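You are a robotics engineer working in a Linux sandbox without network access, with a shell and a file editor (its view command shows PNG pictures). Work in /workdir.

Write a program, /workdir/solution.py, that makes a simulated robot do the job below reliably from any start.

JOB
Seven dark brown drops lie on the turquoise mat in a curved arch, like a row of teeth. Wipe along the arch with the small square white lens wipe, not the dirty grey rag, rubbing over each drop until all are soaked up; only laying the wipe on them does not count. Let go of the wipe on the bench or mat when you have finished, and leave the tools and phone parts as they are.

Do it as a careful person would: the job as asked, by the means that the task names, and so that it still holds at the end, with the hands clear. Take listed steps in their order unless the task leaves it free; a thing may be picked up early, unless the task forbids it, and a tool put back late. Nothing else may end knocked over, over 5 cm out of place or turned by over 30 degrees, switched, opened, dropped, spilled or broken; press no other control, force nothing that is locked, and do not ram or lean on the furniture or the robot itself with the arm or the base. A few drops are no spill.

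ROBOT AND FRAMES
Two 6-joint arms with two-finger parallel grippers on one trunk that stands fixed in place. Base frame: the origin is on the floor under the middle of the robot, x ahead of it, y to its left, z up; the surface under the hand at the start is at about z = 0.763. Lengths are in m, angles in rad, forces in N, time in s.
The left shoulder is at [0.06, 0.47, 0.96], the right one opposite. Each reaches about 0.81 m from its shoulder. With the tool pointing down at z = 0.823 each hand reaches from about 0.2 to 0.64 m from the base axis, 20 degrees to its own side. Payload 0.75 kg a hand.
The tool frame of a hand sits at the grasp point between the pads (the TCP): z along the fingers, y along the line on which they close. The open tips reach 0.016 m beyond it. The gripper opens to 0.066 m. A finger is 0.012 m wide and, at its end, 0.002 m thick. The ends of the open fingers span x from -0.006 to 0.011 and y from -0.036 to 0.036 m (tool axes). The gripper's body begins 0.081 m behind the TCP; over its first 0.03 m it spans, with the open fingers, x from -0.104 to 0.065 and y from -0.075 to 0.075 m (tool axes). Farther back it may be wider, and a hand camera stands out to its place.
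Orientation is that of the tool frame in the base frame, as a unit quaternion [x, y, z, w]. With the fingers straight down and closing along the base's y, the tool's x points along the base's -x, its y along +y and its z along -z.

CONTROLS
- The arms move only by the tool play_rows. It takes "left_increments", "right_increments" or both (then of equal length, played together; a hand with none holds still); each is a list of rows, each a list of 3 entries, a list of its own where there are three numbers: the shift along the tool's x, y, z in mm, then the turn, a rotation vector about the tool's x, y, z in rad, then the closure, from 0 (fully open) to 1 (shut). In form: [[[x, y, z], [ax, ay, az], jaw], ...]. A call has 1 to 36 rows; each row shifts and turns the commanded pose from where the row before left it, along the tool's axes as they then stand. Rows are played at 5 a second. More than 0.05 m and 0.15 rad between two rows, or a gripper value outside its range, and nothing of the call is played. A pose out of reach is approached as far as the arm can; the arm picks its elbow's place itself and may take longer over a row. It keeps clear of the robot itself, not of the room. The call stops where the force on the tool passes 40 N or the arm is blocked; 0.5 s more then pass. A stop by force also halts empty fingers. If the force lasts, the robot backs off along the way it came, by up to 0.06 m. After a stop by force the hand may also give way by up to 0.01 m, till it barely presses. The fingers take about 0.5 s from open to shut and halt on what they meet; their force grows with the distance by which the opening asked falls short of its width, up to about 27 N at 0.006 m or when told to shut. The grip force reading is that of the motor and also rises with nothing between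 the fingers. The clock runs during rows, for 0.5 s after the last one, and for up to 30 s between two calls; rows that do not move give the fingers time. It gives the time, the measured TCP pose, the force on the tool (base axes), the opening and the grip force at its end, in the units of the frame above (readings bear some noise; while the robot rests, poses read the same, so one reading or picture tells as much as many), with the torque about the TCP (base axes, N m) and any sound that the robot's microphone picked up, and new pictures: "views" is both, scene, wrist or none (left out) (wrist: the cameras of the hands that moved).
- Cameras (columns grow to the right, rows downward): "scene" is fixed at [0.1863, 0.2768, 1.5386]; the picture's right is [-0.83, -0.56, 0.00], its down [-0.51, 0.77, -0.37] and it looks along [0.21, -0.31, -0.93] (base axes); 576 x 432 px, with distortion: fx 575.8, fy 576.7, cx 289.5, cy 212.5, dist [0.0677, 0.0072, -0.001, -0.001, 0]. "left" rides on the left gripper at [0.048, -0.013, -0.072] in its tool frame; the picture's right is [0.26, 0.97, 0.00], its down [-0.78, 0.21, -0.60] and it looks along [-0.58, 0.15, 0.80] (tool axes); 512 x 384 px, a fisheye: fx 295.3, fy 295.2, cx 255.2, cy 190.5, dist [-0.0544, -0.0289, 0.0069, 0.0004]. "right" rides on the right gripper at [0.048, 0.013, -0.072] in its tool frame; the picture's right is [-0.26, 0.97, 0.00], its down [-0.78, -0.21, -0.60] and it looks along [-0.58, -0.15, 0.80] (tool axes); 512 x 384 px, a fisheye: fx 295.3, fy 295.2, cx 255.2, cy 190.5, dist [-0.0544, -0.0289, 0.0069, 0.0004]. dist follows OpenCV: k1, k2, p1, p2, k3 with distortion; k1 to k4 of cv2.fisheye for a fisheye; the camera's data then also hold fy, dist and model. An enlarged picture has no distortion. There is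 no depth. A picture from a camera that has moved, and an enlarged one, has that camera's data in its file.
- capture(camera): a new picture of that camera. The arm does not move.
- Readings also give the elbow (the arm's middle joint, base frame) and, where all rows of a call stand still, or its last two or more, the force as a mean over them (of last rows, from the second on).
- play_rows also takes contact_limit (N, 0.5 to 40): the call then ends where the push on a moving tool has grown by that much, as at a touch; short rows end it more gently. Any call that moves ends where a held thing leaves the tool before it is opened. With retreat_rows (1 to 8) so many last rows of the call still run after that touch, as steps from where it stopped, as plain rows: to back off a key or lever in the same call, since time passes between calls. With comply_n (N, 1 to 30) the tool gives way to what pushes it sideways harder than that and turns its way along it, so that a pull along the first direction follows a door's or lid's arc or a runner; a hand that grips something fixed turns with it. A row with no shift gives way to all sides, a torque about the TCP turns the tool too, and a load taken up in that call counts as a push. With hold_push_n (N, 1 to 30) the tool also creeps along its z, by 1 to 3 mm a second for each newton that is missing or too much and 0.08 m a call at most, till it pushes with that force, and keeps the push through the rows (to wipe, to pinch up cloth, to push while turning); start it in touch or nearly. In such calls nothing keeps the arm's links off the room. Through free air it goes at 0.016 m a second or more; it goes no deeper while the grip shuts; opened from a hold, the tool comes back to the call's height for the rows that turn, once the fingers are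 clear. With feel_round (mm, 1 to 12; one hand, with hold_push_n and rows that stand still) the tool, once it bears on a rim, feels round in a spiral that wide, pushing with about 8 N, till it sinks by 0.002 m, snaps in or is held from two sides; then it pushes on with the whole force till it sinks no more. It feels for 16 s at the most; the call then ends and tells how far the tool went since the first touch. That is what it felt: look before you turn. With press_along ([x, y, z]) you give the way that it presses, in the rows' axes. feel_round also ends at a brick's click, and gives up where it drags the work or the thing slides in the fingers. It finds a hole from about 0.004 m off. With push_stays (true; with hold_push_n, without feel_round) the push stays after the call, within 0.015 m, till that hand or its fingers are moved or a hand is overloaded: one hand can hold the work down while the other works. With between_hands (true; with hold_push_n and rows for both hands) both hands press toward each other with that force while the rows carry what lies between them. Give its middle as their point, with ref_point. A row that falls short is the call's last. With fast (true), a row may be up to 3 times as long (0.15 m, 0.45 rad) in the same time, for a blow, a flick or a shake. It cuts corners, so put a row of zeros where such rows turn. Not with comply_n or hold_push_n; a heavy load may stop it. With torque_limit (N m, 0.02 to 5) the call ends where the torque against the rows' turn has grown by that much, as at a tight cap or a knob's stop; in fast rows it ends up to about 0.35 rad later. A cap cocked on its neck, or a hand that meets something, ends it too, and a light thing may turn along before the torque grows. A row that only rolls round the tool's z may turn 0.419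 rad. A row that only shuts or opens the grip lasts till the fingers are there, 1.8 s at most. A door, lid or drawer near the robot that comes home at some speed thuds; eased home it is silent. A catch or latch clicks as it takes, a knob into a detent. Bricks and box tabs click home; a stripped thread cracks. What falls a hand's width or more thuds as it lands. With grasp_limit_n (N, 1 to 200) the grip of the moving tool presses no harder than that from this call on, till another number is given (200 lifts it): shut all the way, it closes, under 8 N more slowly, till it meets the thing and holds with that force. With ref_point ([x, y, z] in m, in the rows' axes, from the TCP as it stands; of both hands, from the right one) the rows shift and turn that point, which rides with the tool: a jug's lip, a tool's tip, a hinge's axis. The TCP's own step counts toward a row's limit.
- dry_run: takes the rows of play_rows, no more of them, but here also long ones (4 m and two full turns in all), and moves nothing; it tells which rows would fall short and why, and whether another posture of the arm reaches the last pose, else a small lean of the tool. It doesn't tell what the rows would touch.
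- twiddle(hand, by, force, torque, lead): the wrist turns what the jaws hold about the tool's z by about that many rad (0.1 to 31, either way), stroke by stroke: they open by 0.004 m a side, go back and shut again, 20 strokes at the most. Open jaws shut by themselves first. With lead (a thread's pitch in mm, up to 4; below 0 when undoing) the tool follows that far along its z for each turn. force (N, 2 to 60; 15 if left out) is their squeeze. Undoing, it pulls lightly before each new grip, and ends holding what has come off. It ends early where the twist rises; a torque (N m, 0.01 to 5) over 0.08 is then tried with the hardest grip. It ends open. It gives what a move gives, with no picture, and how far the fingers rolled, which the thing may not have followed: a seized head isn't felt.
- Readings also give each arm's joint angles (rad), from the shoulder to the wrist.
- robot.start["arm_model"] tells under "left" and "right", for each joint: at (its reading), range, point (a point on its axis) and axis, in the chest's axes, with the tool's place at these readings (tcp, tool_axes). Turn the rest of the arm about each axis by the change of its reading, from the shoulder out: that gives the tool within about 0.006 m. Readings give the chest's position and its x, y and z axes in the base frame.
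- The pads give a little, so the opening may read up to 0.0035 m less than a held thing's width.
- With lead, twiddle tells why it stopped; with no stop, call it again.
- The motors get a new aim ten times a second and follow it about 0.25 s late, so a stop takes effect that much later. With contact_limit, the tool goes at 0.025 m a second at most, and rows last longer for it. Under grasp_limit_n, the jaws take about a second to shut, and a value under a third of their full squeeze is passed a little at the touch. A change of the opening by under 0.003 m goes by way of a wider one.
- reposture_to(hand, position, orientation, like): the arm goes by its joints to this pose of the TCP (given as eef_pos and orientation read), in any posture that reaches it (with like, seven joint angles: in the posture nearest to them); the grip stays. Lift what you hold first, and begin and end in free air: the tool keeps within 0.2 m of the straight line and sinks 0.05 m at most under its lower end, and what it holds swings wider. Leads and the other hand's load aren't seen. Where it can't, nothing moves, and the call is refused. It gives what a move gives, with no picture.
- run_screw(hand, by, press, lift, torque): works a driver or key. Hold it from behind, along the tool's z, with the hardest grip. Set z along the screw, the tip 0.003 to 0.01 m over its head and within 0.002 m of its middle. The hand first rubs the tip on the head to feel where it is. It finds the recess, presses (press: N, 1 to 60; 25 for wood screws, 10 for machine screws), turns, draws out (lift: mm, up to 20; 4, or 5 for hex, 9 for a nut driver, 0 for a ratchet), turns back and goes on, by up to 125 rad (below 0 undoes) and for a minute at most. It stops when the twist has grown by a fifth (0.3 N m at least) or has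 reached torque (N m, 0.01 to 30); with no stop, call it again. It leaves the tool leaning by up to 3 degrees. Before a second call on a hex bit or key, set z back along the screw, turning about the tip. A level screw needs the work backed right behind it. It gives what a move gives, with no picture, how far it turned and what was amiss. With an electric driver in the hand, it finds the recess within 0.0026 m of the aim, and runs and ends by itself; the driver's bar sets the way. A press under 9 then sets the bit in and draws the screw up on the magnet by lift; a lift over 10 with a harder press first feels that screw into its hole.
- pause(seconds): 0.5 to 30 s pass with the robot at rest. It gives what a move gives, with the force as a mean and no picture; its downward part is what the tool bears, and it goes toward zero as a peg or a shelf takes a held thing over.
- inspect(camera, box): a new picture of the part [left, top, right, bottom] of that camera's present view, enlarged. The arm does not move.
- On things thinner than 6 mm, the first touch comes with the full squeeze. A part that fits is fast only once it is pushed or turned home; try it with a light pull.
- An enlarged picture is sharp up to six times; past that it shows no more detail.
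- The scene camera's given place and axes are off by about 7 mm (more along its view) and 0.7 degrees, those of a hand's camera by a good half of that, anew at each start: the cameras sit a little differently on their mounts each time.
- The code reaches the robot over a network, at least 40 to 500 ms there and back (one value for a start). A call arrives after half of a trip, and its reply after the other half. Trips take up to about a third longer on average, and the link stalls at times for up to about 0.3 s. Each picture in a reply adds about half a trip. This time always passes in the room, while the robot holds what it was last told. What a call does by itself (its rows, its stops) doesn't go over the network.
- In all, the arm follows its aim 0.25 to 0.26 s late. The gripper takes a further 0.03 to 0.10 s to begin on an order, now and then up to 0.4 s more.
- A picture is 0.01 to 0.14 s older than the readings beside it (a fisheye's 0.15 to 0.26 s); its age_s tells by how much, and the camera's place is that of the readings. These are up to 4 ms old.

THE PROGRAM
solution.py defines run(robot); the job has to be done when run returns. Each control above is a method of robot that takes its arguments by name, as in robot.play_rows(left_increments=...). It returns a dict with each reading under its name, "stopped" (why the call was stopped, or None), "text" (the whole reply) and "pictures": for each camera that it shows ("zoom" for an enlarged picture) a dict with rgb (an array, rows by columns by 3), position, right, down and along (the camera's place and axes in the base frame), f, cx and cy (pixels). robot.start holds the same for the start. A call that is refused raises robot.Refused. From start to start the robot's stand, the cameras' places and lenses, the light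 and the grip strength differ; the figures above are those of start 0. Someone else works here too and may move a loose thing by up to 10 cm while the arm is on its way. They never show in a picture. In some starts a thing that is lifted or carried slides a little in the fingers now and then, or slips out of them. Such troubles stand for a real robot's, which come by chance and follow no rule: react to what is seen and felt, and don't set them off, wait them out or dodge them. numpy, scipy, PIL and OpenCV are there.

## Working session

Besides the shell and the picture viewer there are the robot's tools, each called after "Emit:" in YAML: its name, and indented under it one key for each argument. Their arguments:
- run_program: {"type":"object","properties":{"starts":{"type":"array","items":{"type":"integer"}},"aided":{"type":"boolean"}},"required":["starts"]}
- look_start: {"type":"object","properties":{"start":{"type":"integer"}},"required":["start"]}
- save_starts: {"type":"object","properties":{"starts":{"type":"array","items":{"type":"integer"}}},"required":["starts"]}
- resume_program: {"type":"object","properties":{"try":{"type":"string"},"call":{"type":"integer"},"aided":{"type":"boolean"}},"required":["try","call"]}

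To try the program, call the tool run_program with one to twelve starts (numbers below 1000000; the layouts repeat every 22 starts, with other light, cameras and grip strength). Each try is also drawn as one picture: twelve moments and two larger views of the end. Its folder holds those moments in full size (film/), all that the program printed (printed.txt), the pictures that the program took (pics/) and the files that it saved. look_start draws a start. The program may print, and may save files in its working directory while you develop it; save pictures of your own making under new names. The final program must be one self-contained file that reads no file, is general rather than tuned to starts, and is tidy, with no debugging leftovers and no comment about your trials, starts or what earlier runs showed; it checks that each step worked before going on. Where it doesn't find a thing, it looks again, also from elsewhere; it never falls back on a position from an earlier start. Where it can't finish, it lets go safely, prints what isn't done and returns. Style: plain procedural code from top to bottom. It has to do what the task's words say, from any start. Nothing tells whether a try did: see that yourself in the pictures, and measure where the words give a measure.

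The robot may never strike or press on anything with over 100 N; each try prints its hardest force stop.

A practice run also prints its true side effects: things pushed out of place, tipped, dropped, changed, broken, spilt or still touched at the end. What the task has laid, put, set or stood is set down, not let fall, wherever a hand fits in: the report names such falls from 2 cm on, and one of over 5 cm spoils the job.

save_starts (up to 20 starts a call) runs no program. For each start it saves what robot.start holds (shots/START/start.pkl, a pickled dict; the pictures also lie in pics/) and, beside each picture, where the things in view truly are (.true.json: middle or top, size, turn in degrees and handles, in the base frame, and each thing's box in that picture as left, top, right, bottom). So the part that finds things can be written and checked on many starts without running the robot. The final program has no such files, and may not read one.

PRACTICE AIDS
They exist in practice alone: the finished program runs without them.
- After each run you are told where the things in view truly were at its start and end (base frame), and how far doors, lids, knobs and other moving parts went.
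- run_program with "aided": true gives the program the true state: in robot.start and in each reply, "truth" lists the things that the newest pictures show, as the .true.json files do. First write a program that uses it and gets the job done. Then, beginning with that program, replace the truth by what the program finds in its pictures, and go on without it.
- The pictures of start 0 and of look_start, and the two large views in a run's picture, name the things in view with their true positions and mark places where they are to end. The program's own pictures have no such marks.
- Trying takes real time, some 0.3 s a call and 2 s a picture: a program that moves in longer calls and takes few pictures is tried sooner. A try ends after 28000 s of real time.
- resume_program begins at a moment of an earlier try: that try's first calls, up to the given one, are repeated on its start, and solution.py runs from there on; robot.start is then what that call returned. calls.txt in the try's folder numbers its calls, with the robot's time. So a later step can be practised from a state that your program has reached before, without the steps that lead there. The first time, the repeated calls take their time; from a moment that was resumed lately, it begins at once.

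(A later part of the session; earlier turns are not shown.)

```bash
cd /workdir; cat dev/e6.py; cat dev/e8.py; cat dev/e9.py; cat dev/left.py; cat shots/0/pics/*scene*.true.json | head -c 6000
```

```text
def pinch(L,g,A,jaw0=0.25,push=5):
    for k,roll in enumerate([0,0.05,-0.05,0.09,-0.09]):
        B=A@Rot.from_rotvec([roll,0,0]).as_matrix()
        go(L,[*g,0.82],B,jaw0); go(L,[*g,0.795],tol=0.004)
        touch(L,push)
        play(L,[[0,0,0]]*2,jaw=1.0,hold_push_n=push); show('close',L)
        if L['now']['stopped']: play(L,[[0,0,0]]*2,jaw=1.0,hold_push_n=push); show('close2',L)
        z0=tcp(L)[2]
        lift(L,0.03)
        if L['now']['left_opening']>0.0006: log('PINCHED',k); return z0
    log('NO PINCH'); return None
def sweep(L,path,push):
    go(L,[*path[0],0.82]); go(L,[*path[0],0.79],tol=0.004); touch(L,push); L.pop('T',None)
    for q in path[1:]: slide(L,q,push)
    lift(L,0.05)
def run(robot):
    v=which(robot,TABLE); log('variant',v)
    L,S,c,D,mid=setup(robot)
    A=down(np.radians(-14))
    path=np.array([D[0]+0.7*(D[0]-D[1]),*D,D[-1]+0.5*(D[-1]-D[-2])])
    if v in (0,1):
        z0=pinch(L,c+[0.005,0],A)
        sweep(L,path,2); away(L,c,mid,robot)
        if v==0:
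            for k in range(4):
                go(L,[*mid,0.82]); go(L,[*mid,0.79],tol=0.004); touch(L,2)
                for rep in range(3):
                    t=np.linspace(0,4*np.pi,36); P=np.stack([0.035*np.sin(t),0.055*np.sin(t/2*1)],-1) if rep==1 else np.stack([0.04*np.sin(t),0.065*(np.cos(t)-1)+0.065*np.minimum(t/2,1)],-1)
                    P=np.vstack([P[:-1],[0,0]])
                    play(L,[[*d,0] for d in np.diff(P,axis=0)],hold_push_n=2); show('rub',L)
                side(S,tcp(L)); lift(L,0.05); away(L,c,mid,robot)
        else:
            for k in range(2):
                for _ in range(8): robot.pause(seconds=30)
                zoom(robot,'scene',mid,0.08)
                sweep(L,path[::-1],2); side(S,tcp(L)); away(L,c,mid,robot)
    if v==2:
        z0=pinch(L,c+[-0.003,-0.018],A,jaw0=0.3)
        play(L,[[0,0,0]],grasp_limit_n=2); show('lim',L); side(S,tcp(L))
        go(L,[mid[0]-0.005,c[1]-0.03,z0+0.012],down(0),tol=0.003); side(S,tcp(L))
        for y in np.arange(c[1]-0.05,D[-1][1]-0.03,-0.02):
            go(L,[mid[0]-0.005,y,z0+0.012],step=0.004,tol=0.006); show('drag',L); side(S,tcp(L)+[0,0.02,0])
        go(L,[*L['aim'][:2],L['aim'][2]],jaw=0.3); lift(L,0.05); away(L,c,mid,robot)
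        robot.pause(seconds=20); zoom(robot,'scene',mid,0.08)
    if v==3:
        z0=pinch(L,c+[0.005,0],A)
        play(L,[[0,0,0]],grasp_limit_n=1); show('lim',L); side(S,tcp(L))
        go(L,[*path[0],0.82]); go(L,[*path[0],z0+0.007],tol=0.003)
        for q in path[1:]:
            go(L,[*q,z0+0.007],step=0.004,tol=0.005); robot.pause(seconds=2); show('hov',L); side(S,q)
        lift(L,0.05); away(L,c,mid,robot)
def pinch(L,g,A,jaw0=0.25,push=5):
    for k,roll in enumerate([0,0.05,-0.05,0.09,-0.09]):
        B=A@Rot.from_rotvec([roll,0,0]).as_matrix()
        go(L,[*g,0.82],B,jaw0); go(L,[*g,0.795],tol=0.004)
        touch(L,push)
        play(L,[[0,0,0]]*2,jaw=1.0,hold_push_n=push); show('close',L)
        if L['now']['stopped']: play(L,[[0,0,0]]*2,jaw=1.0,hold_push_n=push); show('close2',L)
        z0=tcp(L)[2]
        lift(L,0.03)
        if L['now']['left_opening']>0.0006: log('PINCHED',k); return z0
    log('NO PINCH'); return None
def sweep(L,path,push):
    go(L,[*path[0],0.82]); go(L,[*path[0],0.79],tol=0.004); touch(L,push); L.pop('T',None)
    for q in path[1:]: slide(L,q,push)
    lift(L,0.05)

def slow(L,path,push,S,dwell=0):
    go(L,[*path[0],0.82]); go(L,[*path[0],0.79],tol=0.004); touch(L,push); L.pop('T',None)
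    for q in path[1:]: slide(L,q,push,step=0.002,dwell=dwell)
    side(S,tcp(L))
    lift(L,0.05)
def run(robot):
    v=which(robot,TABLE); log('variant',v)
    L,S,c,D,mid=setup(robot)
    A=down(np.radians(-14))
    path=np.array([D[0]+0.7*(D[0]-D[1]),*D,D[-1]+0.5*(D[-1]-D[-2])])
    z0=pinch(L,c+[0.005,0],A)
    slow(L,path[:5],2,S,3); away(L,c,mid,robot)
    if v in (0,1):
        o=np.array([c[0]-0.025,c[1]-0.045])
        for k in range(2):
            go(L,[*o,0.82]); go(L,[*o,0.79],tol=0.004); touch(L,[2,5][v])
            for rep in range(8):
                t=np.linspace(0,1,37); P=np.stack([0.03*np.sin(2*np.pi*t),0.055*np.sin(2*np.pi*4*t)*0.9],-1)
                play(L,[[*d,0] for d in np.diff(P,axis=0)],hold_push_n=[2,5][v]); show('rub',L)
            side(S,tcp(L)); lift(L,0.05); away(L,c,o,robot)
            slow(L,path[4:],2,S,3); away(L,c,mid,robot)
    else:
        if v==3:
            go(L,[c[0]-0.02,c[1]-0.03,0.83]); go(L,[c[0]-0.02,c[1]-0.03,0.80],tol=0.004)
        for k in range(30):
            robot.pause(seconds=30)
            if k%10==9: side(S,tcp(L))
        slow(L,path[4:],2,S,3); away(L,c,mid,robot)
def pinch(L,g,A,jaw0=0.25,push=5):
    for k,roll in enumerate([0,0.05,-0.05,0.09,-0.09]):
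        B=A@Rot.from_rotvec([roll,0,0]).as_matrix()
        go(L,[*g,0.82],B,jaw0); go(L,[*g,0.795],tol=0.004)
        touch(L,push)
        play(L,[[0,0,0]]*2,jaw=1.0,hold_push_n=push); show('close',L)
        if L['now']['stopped']: play(L,[[0,0,0]]*2,jaw=1.0,hold_push_n=push); show('close2',L)
        z0=tcp(L)[2]
        lift(L,0.03)
        if L['now']['left_opening']>0.0006: log('PINCHED',k); return z0
    log('NO PINCH'); return None
def sweep(L,path,push):
    go(L,[*path[0],0.82]); go(L,[*path[0],0.79],tol=0.004); touch(L,push); L.pop('T',None)
    for q in path[1:]: slide(L,q,push)
    lift(L,0.05)

def resample(P,step):
    P=np.asarray(P,float); s=np.r_[0,np.cumsum(np.linalg.norm(np.diff(P,axis=0),axis=1))]
    t=np.linspace(0,s[-1],max(2,int(np.ceil(s[-1]/step))+1))
    return np.stack([np.interp(t,s,P[:,k]) for k in range(P.shape[1])],-1)
def stroke(L,P,push,step=0.007,lead=0.012):
    Q=resample([tcp(L)[:2],*P],step); T=np.diff(Q,axis=0); T/=np.linalg.norm(T,axis=1)[:,None]+1e-9
    A=Q[1:]+lead*T
    R=resample([L['aim'][:2],*A],step)
    d=[[*x,0] for x in np.diff(R,axis=0)]
    for i in range(0,len(d),36):
        play(L,d[i:i+36],**(dict(hold_push_n=push) if push else {}))
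        if L['now']['stopped']: break
    show('stroke err %s'%((tcp(L)[:2]-Q[-1])*1000).round(1),L)
def run(robot):
    v=which(robot,TABLE); log('variant',v)
    L,S,c,D,mid=setup(robot)
    A=down(np.radians(-14))
    path=np.array([D[0]+0.7*(D[0]-D[1]),*D,D[-1]+0.5*(D[-1]-D[-2])])
    z0=pinch(L,c+[0.010,0],A)
    push=[2,0,1][v]
    def land(p):
        go(L,[*p,0.82],down(0)); go(L,[*p,0.792],tol=0.004)
        if push: touch(L,push)
        else: go(L,[*p,z0+0.004],tol=0.002,step=0.004)
    land(path[0])
    stroke(L,path[1:],push); side(S,tcp(L)); stroke(L,path[-2::-1],push); side(S,tcp(L))
    lift(L,0.05); away(L,c,mid,robot)
    ax=D[3][0]; y0,y1=D[0][1]+0.025,D[-1][1]-0.02
    for k in range(4):
        if v<2:
            xs=ax+0.004-0.017*np.arange(6)-0.008*(k%2)
            land([xs[0],y0])
            for i,x in enumerate(xs):
                stroke(L,[[x,y0],[x,y1]] if i%2==0 else [[x,y1],[x,y0]],push)
        else:
            land([ax,mid[1]])
            for i in range(3):
                r=np.array([0.05-0.008*i,0.07-0.015*i]); o=np.array([ax-0.045,mid[1]]); t=np.linspace(0,2*np.pi,40)[1:]*(1 if k%2 else -1)
                stroke(L,o+r*np.stack([np.cos(t),np.sin(t)],-1),push)
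        side(S,tcp(L)); lift(L,0.05); away(L,c,mid-[0.015,0],robot)
import sys,glob,json,numpy as np,cv2
sys.path.insert(0,'/workdir/dev')
from core import *
from PIL import Image
def lp(f):
    j=json.load(open(f[:-4]+'.json')); p={k:(np.array(v) if isinstance(v,list) else v) for k,v in j.items()}
    p['rgb']=np.array(Image.open(f).convert('RGB')); return p
def puddles(pic,c,half=0.075,res=0.00025):
    n=int(2*half/res); gx,gy=np.meshgrid(c[0]+half-res*np.arange(n),c[1]+half-res*np.arange(n),indexing='ij')
    uv=project(pic,np.stack([gx,gy,np.full_like(gx,MAT_Z)],-1)).astype(np.float32)
    im=cv2.remap(pic['rgb'].astype(np.float32),uv[...,0],uv[...,1],cv2.INTER_LINEAR)
    mat=mat_mask(im); m=np.median(im[mat],0); R,G,B=im.transpose(2,0,1)
    d=((B<0.55*m[2])&(G<0.75*m[1])&(G>1.05*B)&(G>R)).astype(np.uint8)
    out=[]
    for k in cv2.findContours(cv2.morphologyEx(d,cv2.MORPH_CLOSE,np.ones((5,5))),cv2.RETR_EXTERNAL,cv2.CHAIN_APPROX_NONE)[0]:
        a=cv2.contourArea(k)*(res*1000)**2
        if a>1.5:
            M=cv2.moments(k); msk=cv2.drawContours(np.zeros_like(d),[k],-1,1,-1)
            ring=(cv2.dilate(msk,np.ones((25,25)))-cv2.dilate(msk,np.ones((9,9))))>0
            if mat[ring].mean()<0.5: continue
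            col=np.median(im[(msk&d)>0],0)
            g=np.where(d>0,G,col[1])[msk>0]; od=np.mean(-2.2*np.log(g/np.median(G[ring&mat])))
            out.append((round(a),round(float(a*od)),col.round().astype(int).tolist(),round(float(c[0]+half-res*M['m01']/M['m00']),3),round(float(c[1]+half-res*M['m10']/M['m00']),3)))
    return out
def centre(d):
    D=find_drops(top_view(lp(d+'/pics/000_scene.png'))); return (D.min(0)+D.max(0))/2-[0.015,0]
if __name__=='__main__':
    V='-v' in sys.argv
    for d in [a for a in sys.argv[1:] if a!='-v']:
        c=centre(d)
        for f in sorted(glob.glob(d+'/pics/*zoom.png')):
            p=lp(f)
            if p['position'][2]<1.3: continue
            o=puddles(p,c); print(f,'area',sum(x[0] for x in o),'vol',sum(x[1] for x in o),o if V else len(o))
{"time_s": 0.0, "things": [{"name": "lens wipe", "centre": [0.39, 0.19, 0.764], "corners": [[0.436, 0.224, 0.766], [0.365, 0.242, 0.767], [0.343, 0.156, 0.763], [0.415, 0.139, 0.764]], "top_z": 0.767, "own_corners": [[0.365, 0.242, 0.767], [0.343, 0.156, 0.763], [0.415, 0.139, 0.764], [0.436, 0.224, 0.766]], "lies_open": 1.0, "box": [156, 261, 237, 342]}, {"name": "film tab", "centre": [0.397, 0.286, 0.76], "size": [0.007, 0.012, 0.001], "yaw": -90.0, "tilt": 0, "foot_top_z": [0.76, 0.761]}, {"name": "new screen", "centre": [0.443, 0.33, 0.769], "size": [0.156, 0.07, 0.002], "yaw": -178.0, "tilt": 180, "foot_top_z": [0.768, 0.77], "box": [113, 349, 160, 422]}, {"name": "backlight panel", "centre": [0.426, 0.325, 0.761], "size": [0.15, 0.064, 0.002], "yaw": -177.0, "tilt": 0, "foot_top_z": [0.76, 0.762], "box": [138, 363, 172, 423]}, {"name": "open phone frame", "centre": [0.435, 0.328, 0.765], "size": [0.158, 0.072, 0.007], "yaw": 179.0, "tilt": 0, "foot_top_z": [0.762, 0.768], "box": [111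, 363, 166, 427]}, {"name": "contact strip", "centre": [0.344, 0.377, 0.76], "size": [0.011, 0.003, 0.001], "yaw": -90.0, "tilt": 0, "foot_top_z": [0.76, 0.761]}, {"name": "contact strip", "centre": [0.338, 0.379, 0.76], "size": [0.011, 0.003, 0.001], "yaw": -90.0, "tilt": 0, "foot_top_z": [0.76, 0.761]}, {"name": "tape wad", "centre": [0.341, 0.392, 0.761], "size": [0.011, 0.023, 0.002], "yaw": -90.0, "tilt": 0, "foot_top_z": [0.76, 0.762]}, {"name": "charging port flex", "centre": [0.484, 0.216, 0.766], "size": [0.012, 0.031, 0.003], "yaw": -118.0, "tilt": 9, "foot_top_z": [0.762, 0.769]}, {"name": "toothbrush head", "centre": [0.473, 0.194, 0.769], "size": [0.063, 0.014, 0.013], "yaw": -43.0, "tilt": 0, "foot_top_z": [0.763, 0.776], "box": [139, 249, 152, 293]}, {"name": "steel spatula", "centre": [0.358, -0.104, 0.765], "size": [0.088, 0.011, 0.001], "yaw": 54.0, "tilt": 13, "foot_top_z": [0.763, 0.766], "box": [301, 144, 355, 167]}, {"name": "black tweezers arm", "centre": [0.396, -0.099, 0.767], "moves": "turns", "axis": [0.49, -0.87, 0.0], "pivot": [0.357, -0.121, 0.765], "now": 3.0, "shut_open": [3.0, 0.0], "box": [263, 140, 336, 150]}, {"name": "black tweezers", "centre": [0.403, -0.095, 0.764], "size": [0.115, 0.01, 0.002], "yaw": 29.0, "tilt": 0, "foot_top_z": [0.763, 0.765], "box": [263, 143, 337, 151]}, {"name": "glue syringe plunger", "centre": [0.417, -0.108, 0.766], "handles": [[0.399, -0.118, 0.767]], "moves": "slides", "axis": [0.87, 0.5, -0.01], "now": 0.0, "shut_open": [0.0, 0.019], "box": [297, 130, 310, 139]}, {"name": "circuit strip", "centre": [0.516, 0.183, 0.763], "size": [0.02, 0.007, 0.001], "yaw": -90.0, "tilt": 0, "foot_top_z": [0.763, 0.764], "box": [123, 243, 134, 254]}, {"name": "keypad phone", "centre": [0.561, 0.324, 0.767], "size": [0.1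, 0.046, 0.014], "yaw": -94.0, "tilt": 0, "foot_top_z": [0.76, 0.773]}]}
```

View /workdir/start0/pics/000_scene.png

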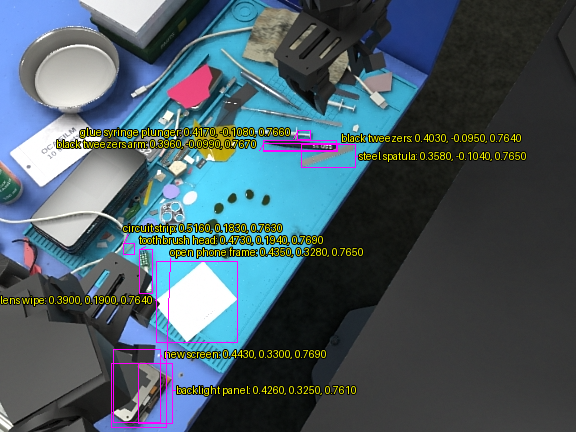

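```bash
cd /workdir; ls runs/015_start1 runs/015_start1/pics runs/013_start2; cat runs/015_start1/log.txt | head -60; cat runs/015_start1/printed.txt | head; cat start0/pics/000_scene.json | head -c 1500
```

```text
runs/013_start2:
calls.txt
film
film.png
log.txt
pics
printed.txt
solution.py

runs/015_start1:
calls.txt
film
film.png
log.txt
pics
printed.txt
solution.py

runs/015_start1/pics:
000_left.json
000_left.png
000_right.json
000_right.png
000_scene.json
000_scene.png
005_right.json
005_right.png
024_zoom.json
024_zoom.png
027_zoom.json
027_zoom.png
030_zoom.json
030_zoom.png
051_zoom.json
051_zoom.png
054_zoom.json
054_zoom.png
072_zoom.json
072_zoom.png
076_zoom.json
076_zoom.png
093_zoom.json
093_zoom.png
097_zoom.json
097_zoom.png
112_zoom.json
112_zoom.png
115_zoom.json
115_zoom.png
variant 0
R t 4.2 p [ 0.3225 -0.1194  0.8703] aim-p [ -1.1  -2.9 -10.3] F [2.4, 4.6, 6.9] open 0.0661 g 0.1 stop None
touch t 12.8 p [0.3522 0.2385 0.7815] aim-p [-4.   1.4  8.1] F [1.1, -0.6, 14.9] open 0.0494 g 0.1 stop None
close t 14.8 p [0.352  0.237  0.7809] aim-p [-3.8  2.9  8.7] F [0.2, -2.1, 14.7] open 0.0013 g 29.5 stop None
lift t 16.2 p [0.3441 0.2437 0.801 ] aim-p [ 4.1 -3.8  8. ] F [0.2, -2.3, -9.5] open 0.0013 g 29.2 stop None
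PINCHED 0
touch t 23.7 p [0.3264 0.1651 0.7813] aim-p [-2.9  0.7  2.2] F [1.1, 1.4, 10.0] open 0.0013 g 28.6 stop None
stroke err [9.6 2.6] t 30.5 p [0.3419 0.0636 0.7814] aim-p [-21.2  -5.3   2.1] F [19.2, -11.1, 10.5] open 0.0013 g 28.9 stop None
    wipe [0.343, 0.074, 0.767] [[0.354, 0.092, 0.766], [0.325, 0.079, 0.763], [0.346, 0.055, 0.763], [0.369, 0.095, 0.763]] 0.27
stroke err [ 4.  -0.2] t 37.7 p [0.3301 0.1654 0.7812] aim-p [-15.6   3.2   2.3] F [18.6, -11.1, 9.3] open 0.0013 g 29.0 stop None
    wipe [0.325, 0.158, 0.765] [[0.324, 0.151, 0.764], [0.341, 0.151, 0.763], [0.337, 0.153, 0.763], [0.309, 0.165, 0.763]] 0.17
lift t 39.7 p [0.3122 0.1744 0.8167] aim-p [ 2.3 -5.8 12.3] F [-1.0, 2.4, -9.9] open 0.0013 g 28.9 stop None
away t 41.9 p [0.3207 0.3563 0.9175] aim-p [-0.7  3.7  2.5] F [11.8, -6.3, -3.2] open 0.0013 g 29.3 stop None
touch t 50.6 p [0.3994 0.1851 0.7809] aim-p [-4.1  0.7  3.8] F [6.0, -4.3, 9.1] open 0.0013 g 29.0 stop None
stroke err [ 7.6 -5.1] t 55.8 p [0.4066 0.0388 0.7815] aim-p [-7.6 -6.9  3.2] F [-13.7, 22.6, 7.4] open 0.0013 g 28.9 stop None
stroke err [ 2.6 -1.9] t 61.8 p [0.3846 0.1842 0.7811] aim-p [-2.6 13.9  3.6] F [9.1, -19.2, 10.5] open 0.0013 g 29.0 stop None
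stroke err [ 7.6 -4.8] t 68.0 p [0.3726 0.0391 0.7813] aim-p [-7.6 -7.2  3.4] F [-11.7, 21.8, 7.1] open 0.0013 g 28.9 stop None
stroke err [ 3.4 -0.1] t 74.1 p [0.3514 0.186  0.781 ] aim-p [-3.4 12.1  3.7] F [8.3, -18.9, 9.4] open 0.0013 g 29.2 stop None
stroke err [ 7.1 -4.1] t 80.3 p [0.3381 0.0398 0.7814] aim-p [-7.1 -7.9  3.3] F [-10.1, 21.1, 7.2] open 0.0013 g 28.9 stop None
stroke err [4.  1.5] t 86.3 p [0.318  0.1876 0.7809] aim-p [-4.  10.5  3.8] F [7.5, -19.4, 9.5] open 0.0013 g 29.0 stop None
    wipe [0.316, 0.185, 0.764] [[0.325, 0.189, 0.763], [0.312, 0.166, 0.763], [0.322, 0.181, 0.764], [0.329, 0.186, 0.763]] 0.09
lift t 88.3 p [0.3105 0.2057 0.8187] aim-p [ 3.5 -7.6 10.3] F [-0.9, -0.1, -11.0] open 0.0013 g 29.0 stop None
away t 90.3 p [0.3222 0.3604 0.9179] aim-p [-2.2 -0.4  2.1] F [12.6, -6.6, -3.1] open 0.0013 g 29.1 stop None
touch t 99.0 p [0.3919 0.1857 0.7808] aim-p [-2.9 -2.5  3.3] F [-1.3, 1.3, 8.6] open 0.0013 g 29.1 stop None
stroke err [ 7.2 -2.8] t 104.0 p [0.3982 0.0411 0.7814] aim-p [-7.2 -9.2  2.7] F [-13.2, 22.8, 8.3] open 0.0013 g 28.7 stop None
stroke err [ 2.5 -0.3] t 110.0 p [0.3765 0.1858 0.7812] aim-p [-2.5 12.3  2.9] F [9.3, -19.3, 8.9] open 0.0013 g 28.6 stop None
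stroke err [ 7.  -4.2] t 116.2 p [0.364  0.0397 0.7815] aim-p [-7.  -7.8  2.6] F [-11.3, 21.1, 8.0] open 0.0013 g 28.9 stop None
stroke err [2.9 0.5] t 122.2 p [0.3429 0.1866 0.781 ] aim-p [-2.9 11.5  3.1] F [8.2, -19.0, 8.9] open 0.0013 g 28.7 stop None
stroke err [ 6.3 -4.6] t 128.5 p [0.3293 0.0393 0.7816] aim-p [-6.3 -7.4  2.5] F [-10.1, 20.1, 8.0] open 0.0013 g 28.8 stop None
stroke err [3.7 2.2] t 134.5 p [0.3097 0.1883 0.7808] aim-p [-3.7  9.8  3.3] F [7.9, -19.7, 9.3] open 0.0013 g 28.9 stop None
    wipe [0.309, 0.186, 0.764] [[0.317, 0.188, 0.763], [0.305, 0.181, 0.764], [0.314, 0.182, 0.764], [0.323, 0.183, 0.763]] 0.08
lift t 136.5 p [0.3022 0.2056 0.8187] aim-p [ 3.8 -7.5 10.3] F [-1.5, 0.6, -10.6] open 0.0013 g 28.6 stop None
away t 138.5 p [0.3212 0.3602 0.9179] aim-p [-1.2 -0.2  2.1] F [12.1, -6.0, -3.4] open 0.0013 g 28.9 stop None
touch t 147.2 p [0.3996 0.1862 0.7811] aim-p [-2.5 -3.6  2.9] F [-1.2, 2.7, 9.6] open 0.0013 g 29.1 stop None
stroke err [ 7.  -2.6] t 152.2 p [0.406  0.0413 0.7815] aim-p [-7.  -9.4  2.5] F [-14.0, 22.4, 6.3] open 0.0013 g 28.9 stop None
stroke err [1.9 0.1] t 158.2 p [0.3839 0.1862 0.7811] aim-p [-1.9 11.9  2.9] F [11.0, -18.3, 8.7] open 0.0013 g 28.7 stop None
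stroke err [ 6.6 -3.2] t 164.2 p [0.3716 0.0407 0.7815] aim-p [-6.6 -8.8  2.5] F [-11.8, 22.2, 8.3] open 0.0013 g 29.4 stop None
stroke err [2.5 0.6] t 170.3 p [0.3505 0.1867 0.7811] aim-p [-2.5 11.4  2.9] F [8.3, -18.8, 9.1] open 0.0013 g 29.5 stop None
stroke err [ 6.2 -3.6] t 176.3 p [0.3372 0.0403 0.7814] aim-p [-6.2 -8.4  2.6] F [-9.4, 20.5, 9.2] open 0.0013 g 28.5 stop None
stroke err [3.1 1.2] t 182.3 p [0.3171 0.1873 0.781 ] aim-p [-3.1 10.8  3. ] F [8.0, -19.5, 8.4] open 0.0013 g 29.3 stop None
    wipe [0.317, 0.183, 0.764] [[0.329, 0.178, 0.763], [0.309, 0.175, 0.763], [0.321, 0.181, 0.764], [0.323, 0.169, 0.763]] 0.1
lift t 184.3 p [0.3098 0.2052 0.8189] aim-p [ 4.2 -7.1 10.1] F [-1.7, 1.7, -9.7] open 0.0013 g 29.0 stop None
away t 186.3 p [0.3211 0.3593 0.919 ] aim-p [-1.1  0.7  1. ] F [12.7, -6.1, -1.7] open 0.0013 g 29.2 stop None
touch t 195.0 p [0.3916 0.1853 0.781 ] aim-p [-2.9 -1.9  4.1] F [0.0, 0.6, 11.5] open 0.0013 g 29.2 stop None
stroke err [ 7.  -3.5] t 200.0 p [0.398  0.0404 0.7812] aim-p [-7.  -8.5  3.9] F [-13.5, 22.2, 8.7] open 0.0013 g 28.9 stop None
STOP stopped in row 4 (left hand): the force on the tool passed its limit at 40 N (the readings are from after the stop); the commanded pose is now the measured one time: 201.3
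left_eef_pos: [0.3949, 0.041, 0.787]
left_orientation: [-0.003, 1.0, -0.008, 0.013]
left_force: [-14.2, 16.8, 2.9]
left_torque: [-0.25, -0.34, -0.01]
left_opening: 0.0013
left_grasp_force: 29.5
left_joint angles: [0.913, 0.857, 0.0, 1.141, -0.012, 1.115, 0.922]
left_elbow: [0.2226, 0.263
stroke err [  20.9 -145.1] t 201.3 p [0.3949 0.041  0.787 ] aim-p [0. 0. 0.] F [-14.2, 16.8, 2.9] open 0.0013 g 29.5 stop stopped in row 4 (left hand): the force on the tool passed its limit at 40 N (the readings are from after the stop); the commanded pose is now the measured one
STOP stopped in row 4 (left hand): the force on the tool passed its limit at 40 N (the readings are from after the stop); the commanded pose is now the measured one time: 202.7
left_eef_pos: [0.3938, 0.0506, 0.7878]
left_orientation: [-0.002, 1.0, -0.013, 0.017]
left_force: [-11.6, 15.7, 2.6]
left_torque: [-0.34, -0.17, -0.02]
{"position": [0.1863, 0.2768, 1.5386], "right": [-0.8319, -0.555, 0.0], "down": [-0.5146, 0.7713, -0.3746], "along": [0.2079, -0.3116, -0.9272], "f": 575.8, "cx": 289.5, "cy": 212.5, "fy": 576.7, "dist": [0.0677, 0.0072, -0.001, -0.001, 0], "model": "radial", "age_s": 0.089}
```

```bash
cd /workdir; python3 dev/left.py -v runs/015_start1 runs/015_start2 | cut -c1-420; cat dev/mont.py; cat dev/tint.py
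```

```text
runs/015_start1/pics/030_zoom.png area 429 vol 685 [(184, 311, [45, 78, 52], 0.339, 0.142), (20, 31, [41, 79, 59], 0.365, 0.063), (10, 12, [45, 97, 82], 0.387, 0.051), (215, 331, [50, 88, 62], 0.408, 0.102)]
runs/015_start1/pics/054_zoom.png area 451 vol 699 [(150, 244, [45, 81, 56], 0.337, 0.143), (21, 28, [47, 94, 76], 0.38, 0.127), (50, 79, [46, 85, 60], 0.385, 0.05), (5, 5, [48, 106, 94], 0.397, 0.119), (2, 2, [55, 120, 111], 0.404, 0.126), (223, 341, [51, 90, 63], 0.408, 0.102)]
runs/015_start1/pics/076_zoom.png area 468 vol 692 [(127, 201, [46, 82, 58], 0.338, 0.144), (47, 71, [45, 84, 62], 0.38, 0.125), (32, 49, [46, 87, 63], 0.386, 0.05), (63, 87, [49, 96, 76], 0.4, 0.122), (199, 284, [52, 93, 68], 0.408, 0.102)]
runs/015_start1/pics/097_zoom.png area 447 vol 642 [(120, 196, [45, 81, 56], 0.337, 0.144), (9, 11, [47, 99, 83], 0.38, 0.126), (20, 27, [47, 97, 77], 0.387, 0.05), (112, 163, [49, 92, 70], 0.402, 0.123), (186, 245, [53, 99, 76], 0.408, 0.102)]
runs/015_start1/pics/115_zoom.png area 402 vol 562 [(109, 169, [46, 84, 61], 0.333, 0.148), (9, 11, [47, 99, 83], 0.38, 0.126), (19, 26, [46, 95, 74], 0.387, 0.05), (22, 37, [44, 84, 62], 0.397, 0.08), (91, 123, [50, 96, 77], 0.402, 0.123), (152, 196, [53, 101, 79], 0.408, 0.102)]
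runs/015_start2/pics/029_zoom.png area 411 vol 662 [(50, 90, [37, 67, 48], 0.439, 0.101), (129, 238, [39, 65, 41], 0.438, 0.079), (59, 83, [47, 87, 68], 0.459, 0.153), (27, 43, [42, 77, 58], 0.461, 0.107), (146, 208, [46, 86, 67], 0.462, 0.128)]
runs/015_start2/pics/053_zoom.png area 535 vol 795 [(10, 14, [39, 78, 66], 0.415, 0.085), (100, 164, [42, 73, 50], 0.439, 0.078), (19, 28, [42, 79, 61], 0.449, 0.106), (79, 97, [48, 93, 77], 0.456, 0.152), (110, 148, [47, 92, 75], 0.461, 0.128), (217, 344, [41, 75, 56], 0.459, 0.061)]
runs/015_start2/pics/077_zoom.png area 507 vol 807 [(8, 10, [38, 80, 68], 0.413, 0.085), (29, 39, [44, 84, 67], 0.441, 0.078), (93, 117, [47, 92, 76], 0.456, 0.152), (85, 110, [48, 94, 79], 0.461, 0.128), (292, 531, [39, 67, 44], 0.459, 0.062)]
runs/015_start2/pics/100_zoom.png area 570 vol 874 [(18, 27, [39, 75, 59], 0.412, 0.084), (43, 64, [43, 79, 59], 0.441, 0.078), (103, 131, [46, 91, 75], 0.455, 0.152), (129, 179, [47, 90, 73], 0.462, 0.128), (277, 473, [40, 71, 50], 0.46, 0.061)]
runs/015_start2/pics/121_zoom.png area 528 vol 780 [(4, 5, [37, 79, 68], 0.414, 0.085), (43, 62, [43, 80, 60], 0.441, 0.077), (91, 112, [47, 92, 77], 0.456, 0.152), (107, 141, [48, 92, 76], 0.461, 0.128), (283, 460, [41, 73, 54], 0.46, 0.06)]
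import sys,glob
from PIL import Image, ImageDraw
out=sys.argv[1]; cols=int(sys.argv[2]); fs=sys.argv[3:]
ims=[Image.open(f).convert('RGB') for f in fs]
w=max(i.width for i in ims); h=max(i.height for i in ims)
M=Image.new('RGB',(w*cols,h*((len(ims)+cols-1)//cols)))
for k,(i,f) in enumerate(zip(ims,fs)):
    ImageDraw.Draw(i).text((4,4),'/'.join(f.split('/')[-3:]).replace('pics/',''),fill=(255,255,0))
    M.paste(i,(w*(k%cols),h*(k//cols)))
if M.width>2000: M=M.resize((2000,int(M.height*2000/M.width)),Image.LANCZOS)
M.save(out)
import sys,glob,numpy as np,cv2
from PIL import Image
for d in sys.argv[1:]:
    o=[]
    for f in sorted(glob.glob(d+'/pics/*zoom.png')):
        a=np.array(Image.open(f).convert('RGB')).astype(float); R,G,B=a.transpose(2,0,1)
        m=((R>110)&(R>0.93*G)&(R<1.3*G)&(B>0.55*R)&(B<1.08*R)).astype(np.uint8)
        m=cv2.morphologyEx(m,cv2.MORPH_OPEN,np.ones((7,7)))
        n,l,s,c=cv2.connectedComponentsWithStats(m)
        if n<2: continue
        h,w=m.shape
        k=1+np.argmax(s[1:,4]*np.exp(-(np.hypot(c[1:,0]-w/2,c[1:,1]-h/2)/150)**2))
        q=a[l==k]; o.append('%s%s:%.3f'%(f.split('/')[-1][:3],'s' if w==500 else '',np.median(q[:,2]/q[:,0])))
    print(d,' '.join(o))
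```

```bash
cd /workdir; python3 dev/mont.py /tmp/m.png 4 runs/015_start1/pics/{030,054,076,115}_zoom.png runs/015_start2/pics/{029,053,077,121}_zoom.png
```

```text
(no output)
```

View /tmp/m.png

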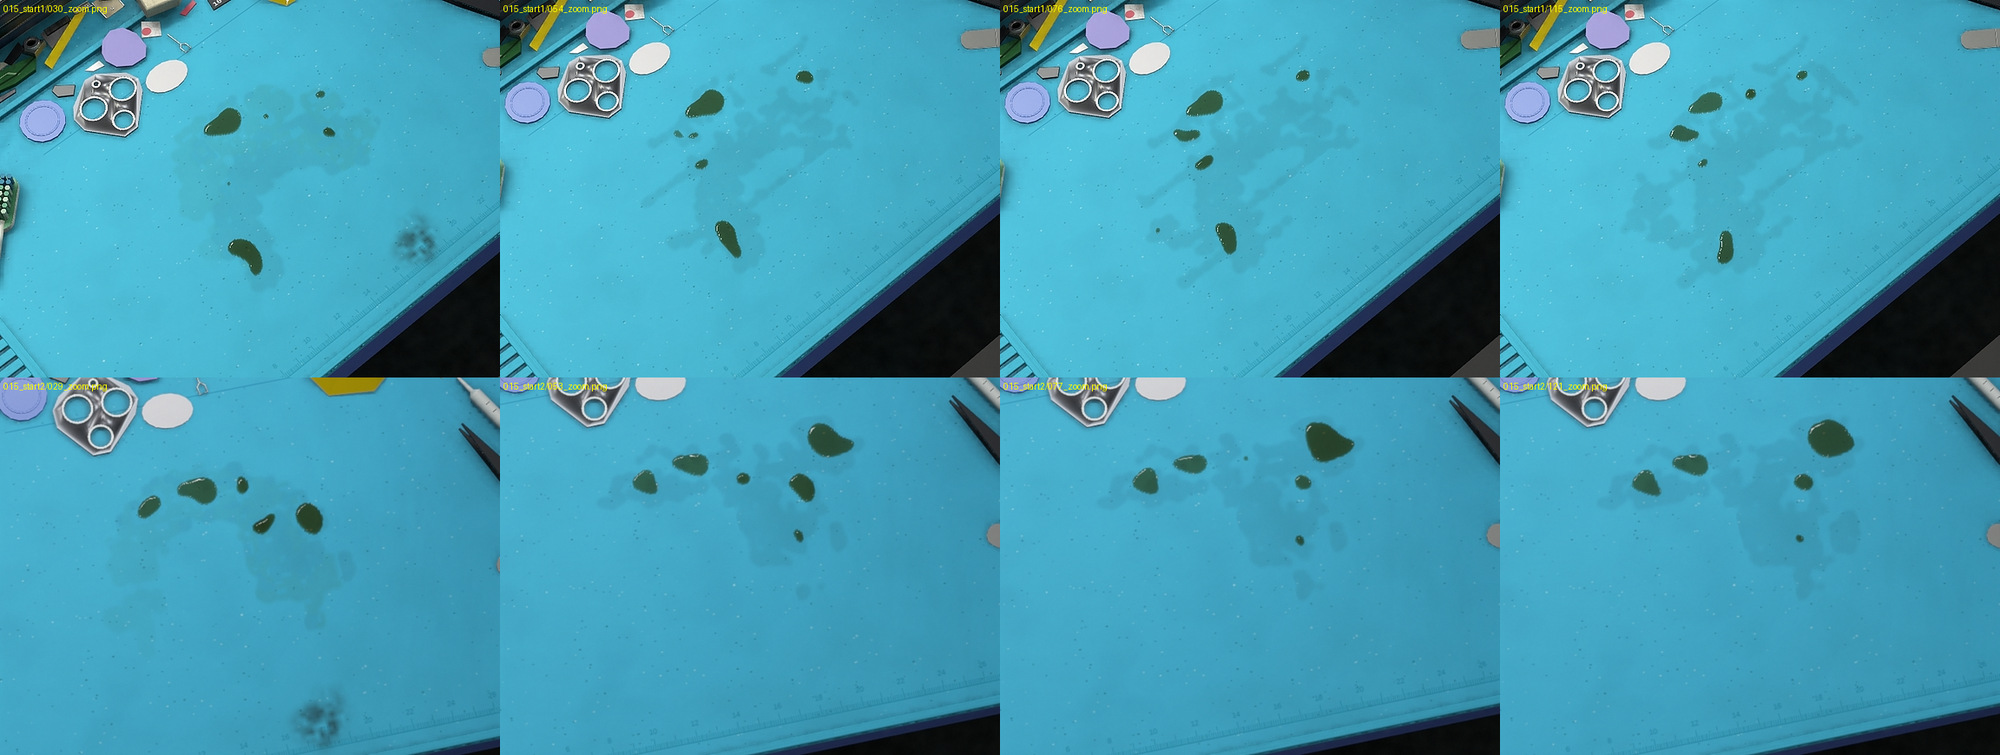

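```bash
cd /workdir; for d in runs/009_start2 runs/010_start2 runs/013_start2 runs/014_start2 runs/007_start2 runs/008_start2; do echo $d; ls $d/pics | grep png | tr '\n' ' '; echo; done; python3 dev/tint.py runs/009_start2 runs/010_start2 runs/013_start2 runs/014_start2; cat dev/e7.py
```

```text
runs/009_start2
000_left.png 000_right.png 000_scene.png 005_right.png 016_zoom.png 019_zoom.png 022_zoom.png 024_zoom.png 026_zoom.png 029_zoom.png 031_zoom.png 033_zoom.png 036_zoom.png 038_zoom.png 043_zoom.png 046_zoom.png 
runs/010_start2
047_zoom.png 058_right.png 062_right.png 064_scene.png 065_zoom.png 
runs/013_start2
088_zoom.png 098_left.png 101_left.png 104_scene.png 105_zoom.png 116_left.png 119_zoom.png 126_left.png 129_left.png 137_left.png 141_left.png 149_left.png 153_left.png 161_left.png 165_zoom.png 
runs/014_start2
048_zoom.png 069_scene.png 070_zoom.png 089_zoom.png 105_zoom.png 121_zoom.png 135_zoom.png 149_zoom.png 160_zoom.png 180_zoom.png 
runs/007_start2
049_zoom.png 
runs/008_start2
050_zoom.png 051_scene.png 052_zoom.png 055_zoom.png 058_zoom.png 063_zoom.png 070_zoom.png 085_zoom.png 088_zoom.png 
runs/009_start2 016:1.042 019:1.037 022:1.049 024:1.045 026:1.039 029:1.022 031:1.020 033:1.006 036:0.865 038:0.859 043:0.814 046:0.744
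runs/010_start2 047:0.735 065:1.023
runs/013_start2 088:1.023 105:1.023 119:1.023 165:1.023
runs/014_start2 048:0.766 070:0.766 089:0.766 105:0.766 121:0.766 135:0.766 149:0.766 160:1.023 180:1.023
def run(robot):
    mid=[0.41,0.115]
    for k in range(6):
        for _ in range(10): robot.pause(seconds=30)
        zoom(robot,'scene',mid,0.08)
    L=new_arm(robot,'left'); L['jaw']=0.65
    g=np.array([0.42,0.05])
    go(L,[*g,0.85],down(0)); go(L,[*g,0.80],tol=0.003);  go(L,[*g,0.7835],tol=0.0015,step=0.004); show('low',L)
    play(L,[[0,0,0]]*2,jaw=1.0,grasp_limit_n=3); show('close',L)
    go(L,[*g,0.80],step=0.004); show('up',L)
    go(L,[0.40,0.03,0.86],step=0.005); show('up',L)
    away(L,np.array([0.39,0.24]),mid,robot)
    for g in ([0.388,0.158],[0.445,0.113]):
        go(L,[*g,0.87]); go(L,[*g,0.82],tol=0.003,step=0.01);  go(L,[*g,0.786],tol=0.002,step=0.004); robot.pause(seconds=10); lift(L,0.07)
    away(L,np.array([0.39,0.24]),mid,robot)
```

```bash
cd /workdir; python3 dev/mont.py /tmp/m.png 4 runs/009_start2/pics/{029,033,036,038,043,046}_zoom.png runs/010_start2/pics/047_zoom.png runs/014_start2/pics/048_zoom.png
```

```text
(no output)
```

View /tmp/m.png

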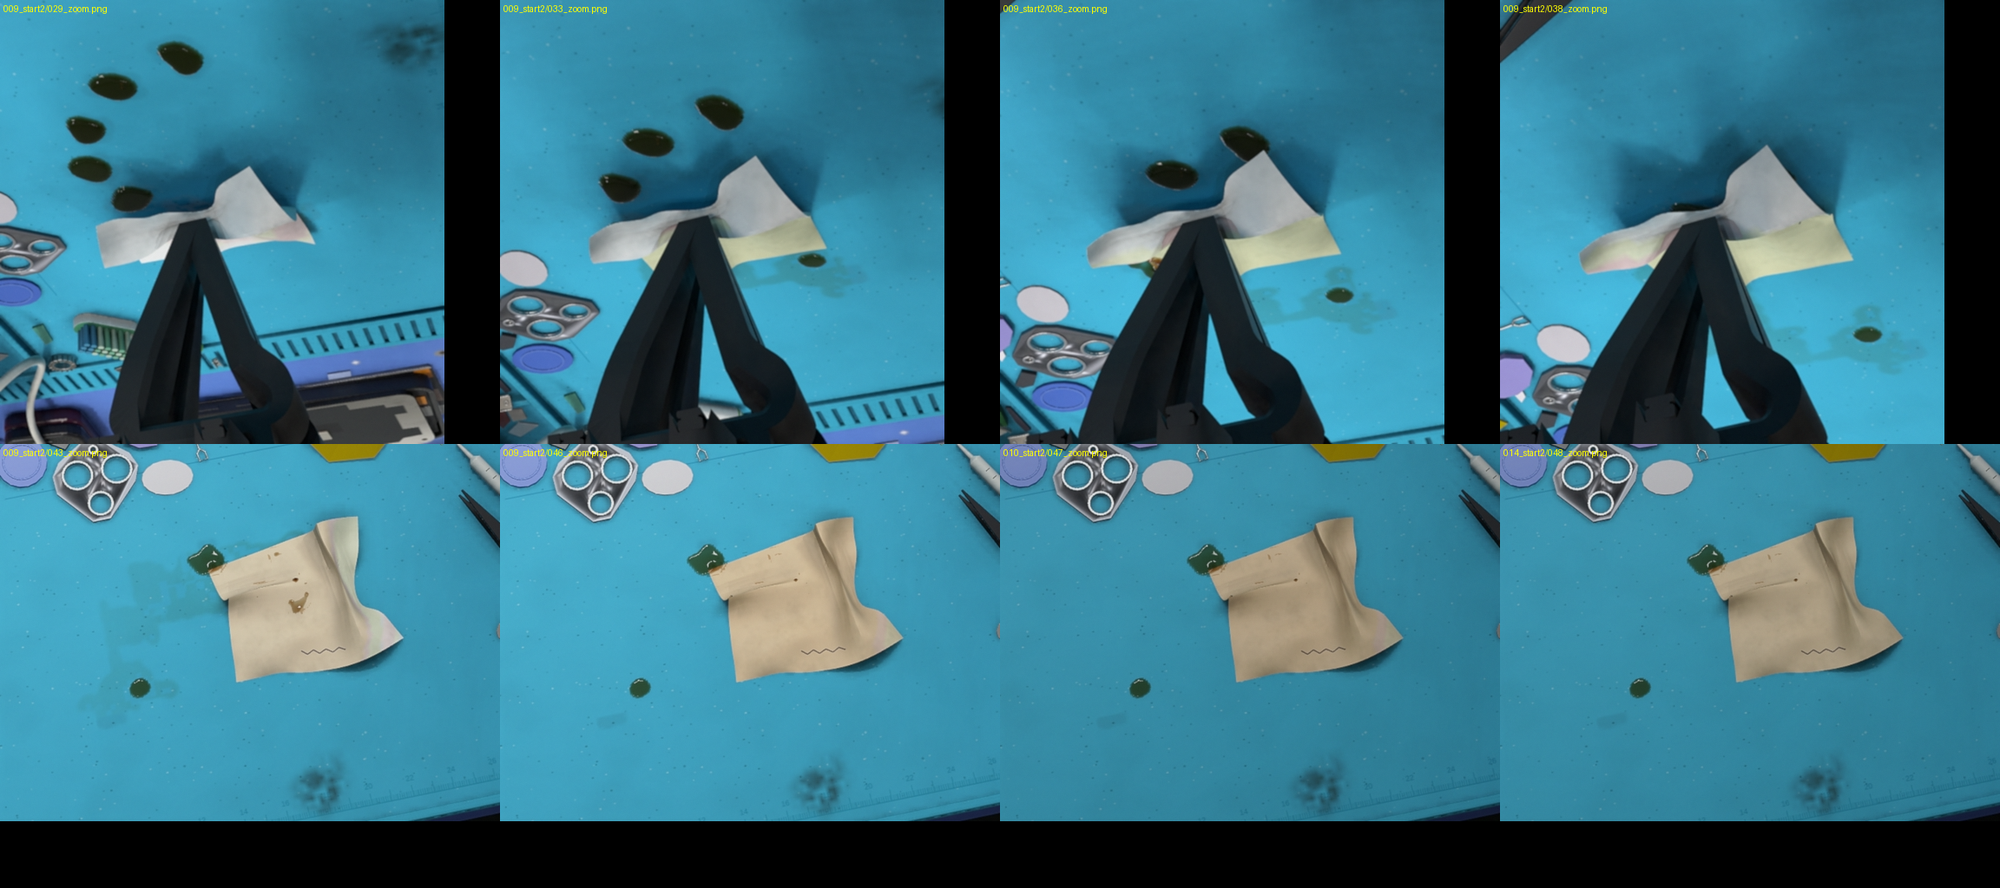

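```bash
cd /workdir; python3 dev/mont.py /tmp/m.png 3 runs/010_start2/pics/065_zoom.png runs/013_start2/pics/{088,105,119,165}_zoom.png runs/014_start2/pics/{160,180}_zoom.png; sed -n '/^def run/,$p' runs/013_start2/solution.py; sed -n '/^def run/,$p' runs/010_start2/solution.py
```

```text
def run(robot):
    mid=[0.41,0.115]; c=np.array([0.39,0.24])
    L=new_arm(robot,'left'); L['jaw']=1.0
    g=np.array([0.388,0.158])
    go(L,[*tcp(L)[:2],0.90]); go(L,[*g,0.87],down(0)); go(L,[*g,0.82],tol=0.003,step=0.01);  go(L,[*g,0.786],tol=0.002,step=0.004); show('low',L); robot.capture(camera='left')
    robot.pause(seconds=30); robot.capture(camera='left')
    lift(L,0.07); away(L,c,mid,robot)
    go(L,[*g,0.85]); go(L,[*g,0.79],tol=0.004); play(L,[[0,0,0]],grasp_limit_n=200); touch(L,12)
    for rep in range(3):
        t=np.linspace(0,1,37); P=0.022*np.stack([np.sin(4*np.pi*t),np.sin(2*np.pi*t)],-1)
        play(L,[[*d,0] for d in np.diff(P,axis=0)],hold_push_n=12); show('rub',L)
    robot.capture(camera='left')
    lift(L,0.07); away(L,c,mid,robot)
    g=np.array([0.36,0.12])
    go(L,[*g,0.85]); go(L,[*g,0.79],tol=0.004); touch(L,2)
    play(L,[[0,0,0]]*3,jaw=0.3); robot.capture(camera='left')
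    for yaw in (0,0.8,1.5):
        lift(L,0.04); go(L,[*g,0.82],down(yaw),jaw=0.1); robot.capture(camera='left'); go(L,[*g,0.79],tol=0.004); touch(L,3)
        play(L,[[0,0,0]]*3,jaw=1.0,hold_push_n=3); show('squeeze',L); robot.pause(seconds=5); robot.capture(camera='left')
        if yaw<1: play(L,[[0,0,0]]*3,jaw=0.3)
    lift(L,0.07); go(L,L['aim'],down(0)); away(L,c,mid,robot)
def run(robot):
    mid=[0.41,0.115]
    L=new_arm(robot,'left'); L['jaw']=0.3
    play(L,[[0,0,0]],grasp_limit_n=200)
    g=np.array([0.415,0.045])
    go(L,[*g,0.85],down(0)); go(L,[*g,0.795],tol=0.004); touch(L,4)
    play(L,[[0,0,0]]*2,jaw=1.0,hold_push_n=4); show('close',L)
    lift(L,0.06); robot.capture(camera='right')
    go(L,[0.35,0.12,0.85]); robot.pause(seconds=3); robot.capture(camera='right')
    away(L,np.array([0.39,0.24]),mid,robot)
```

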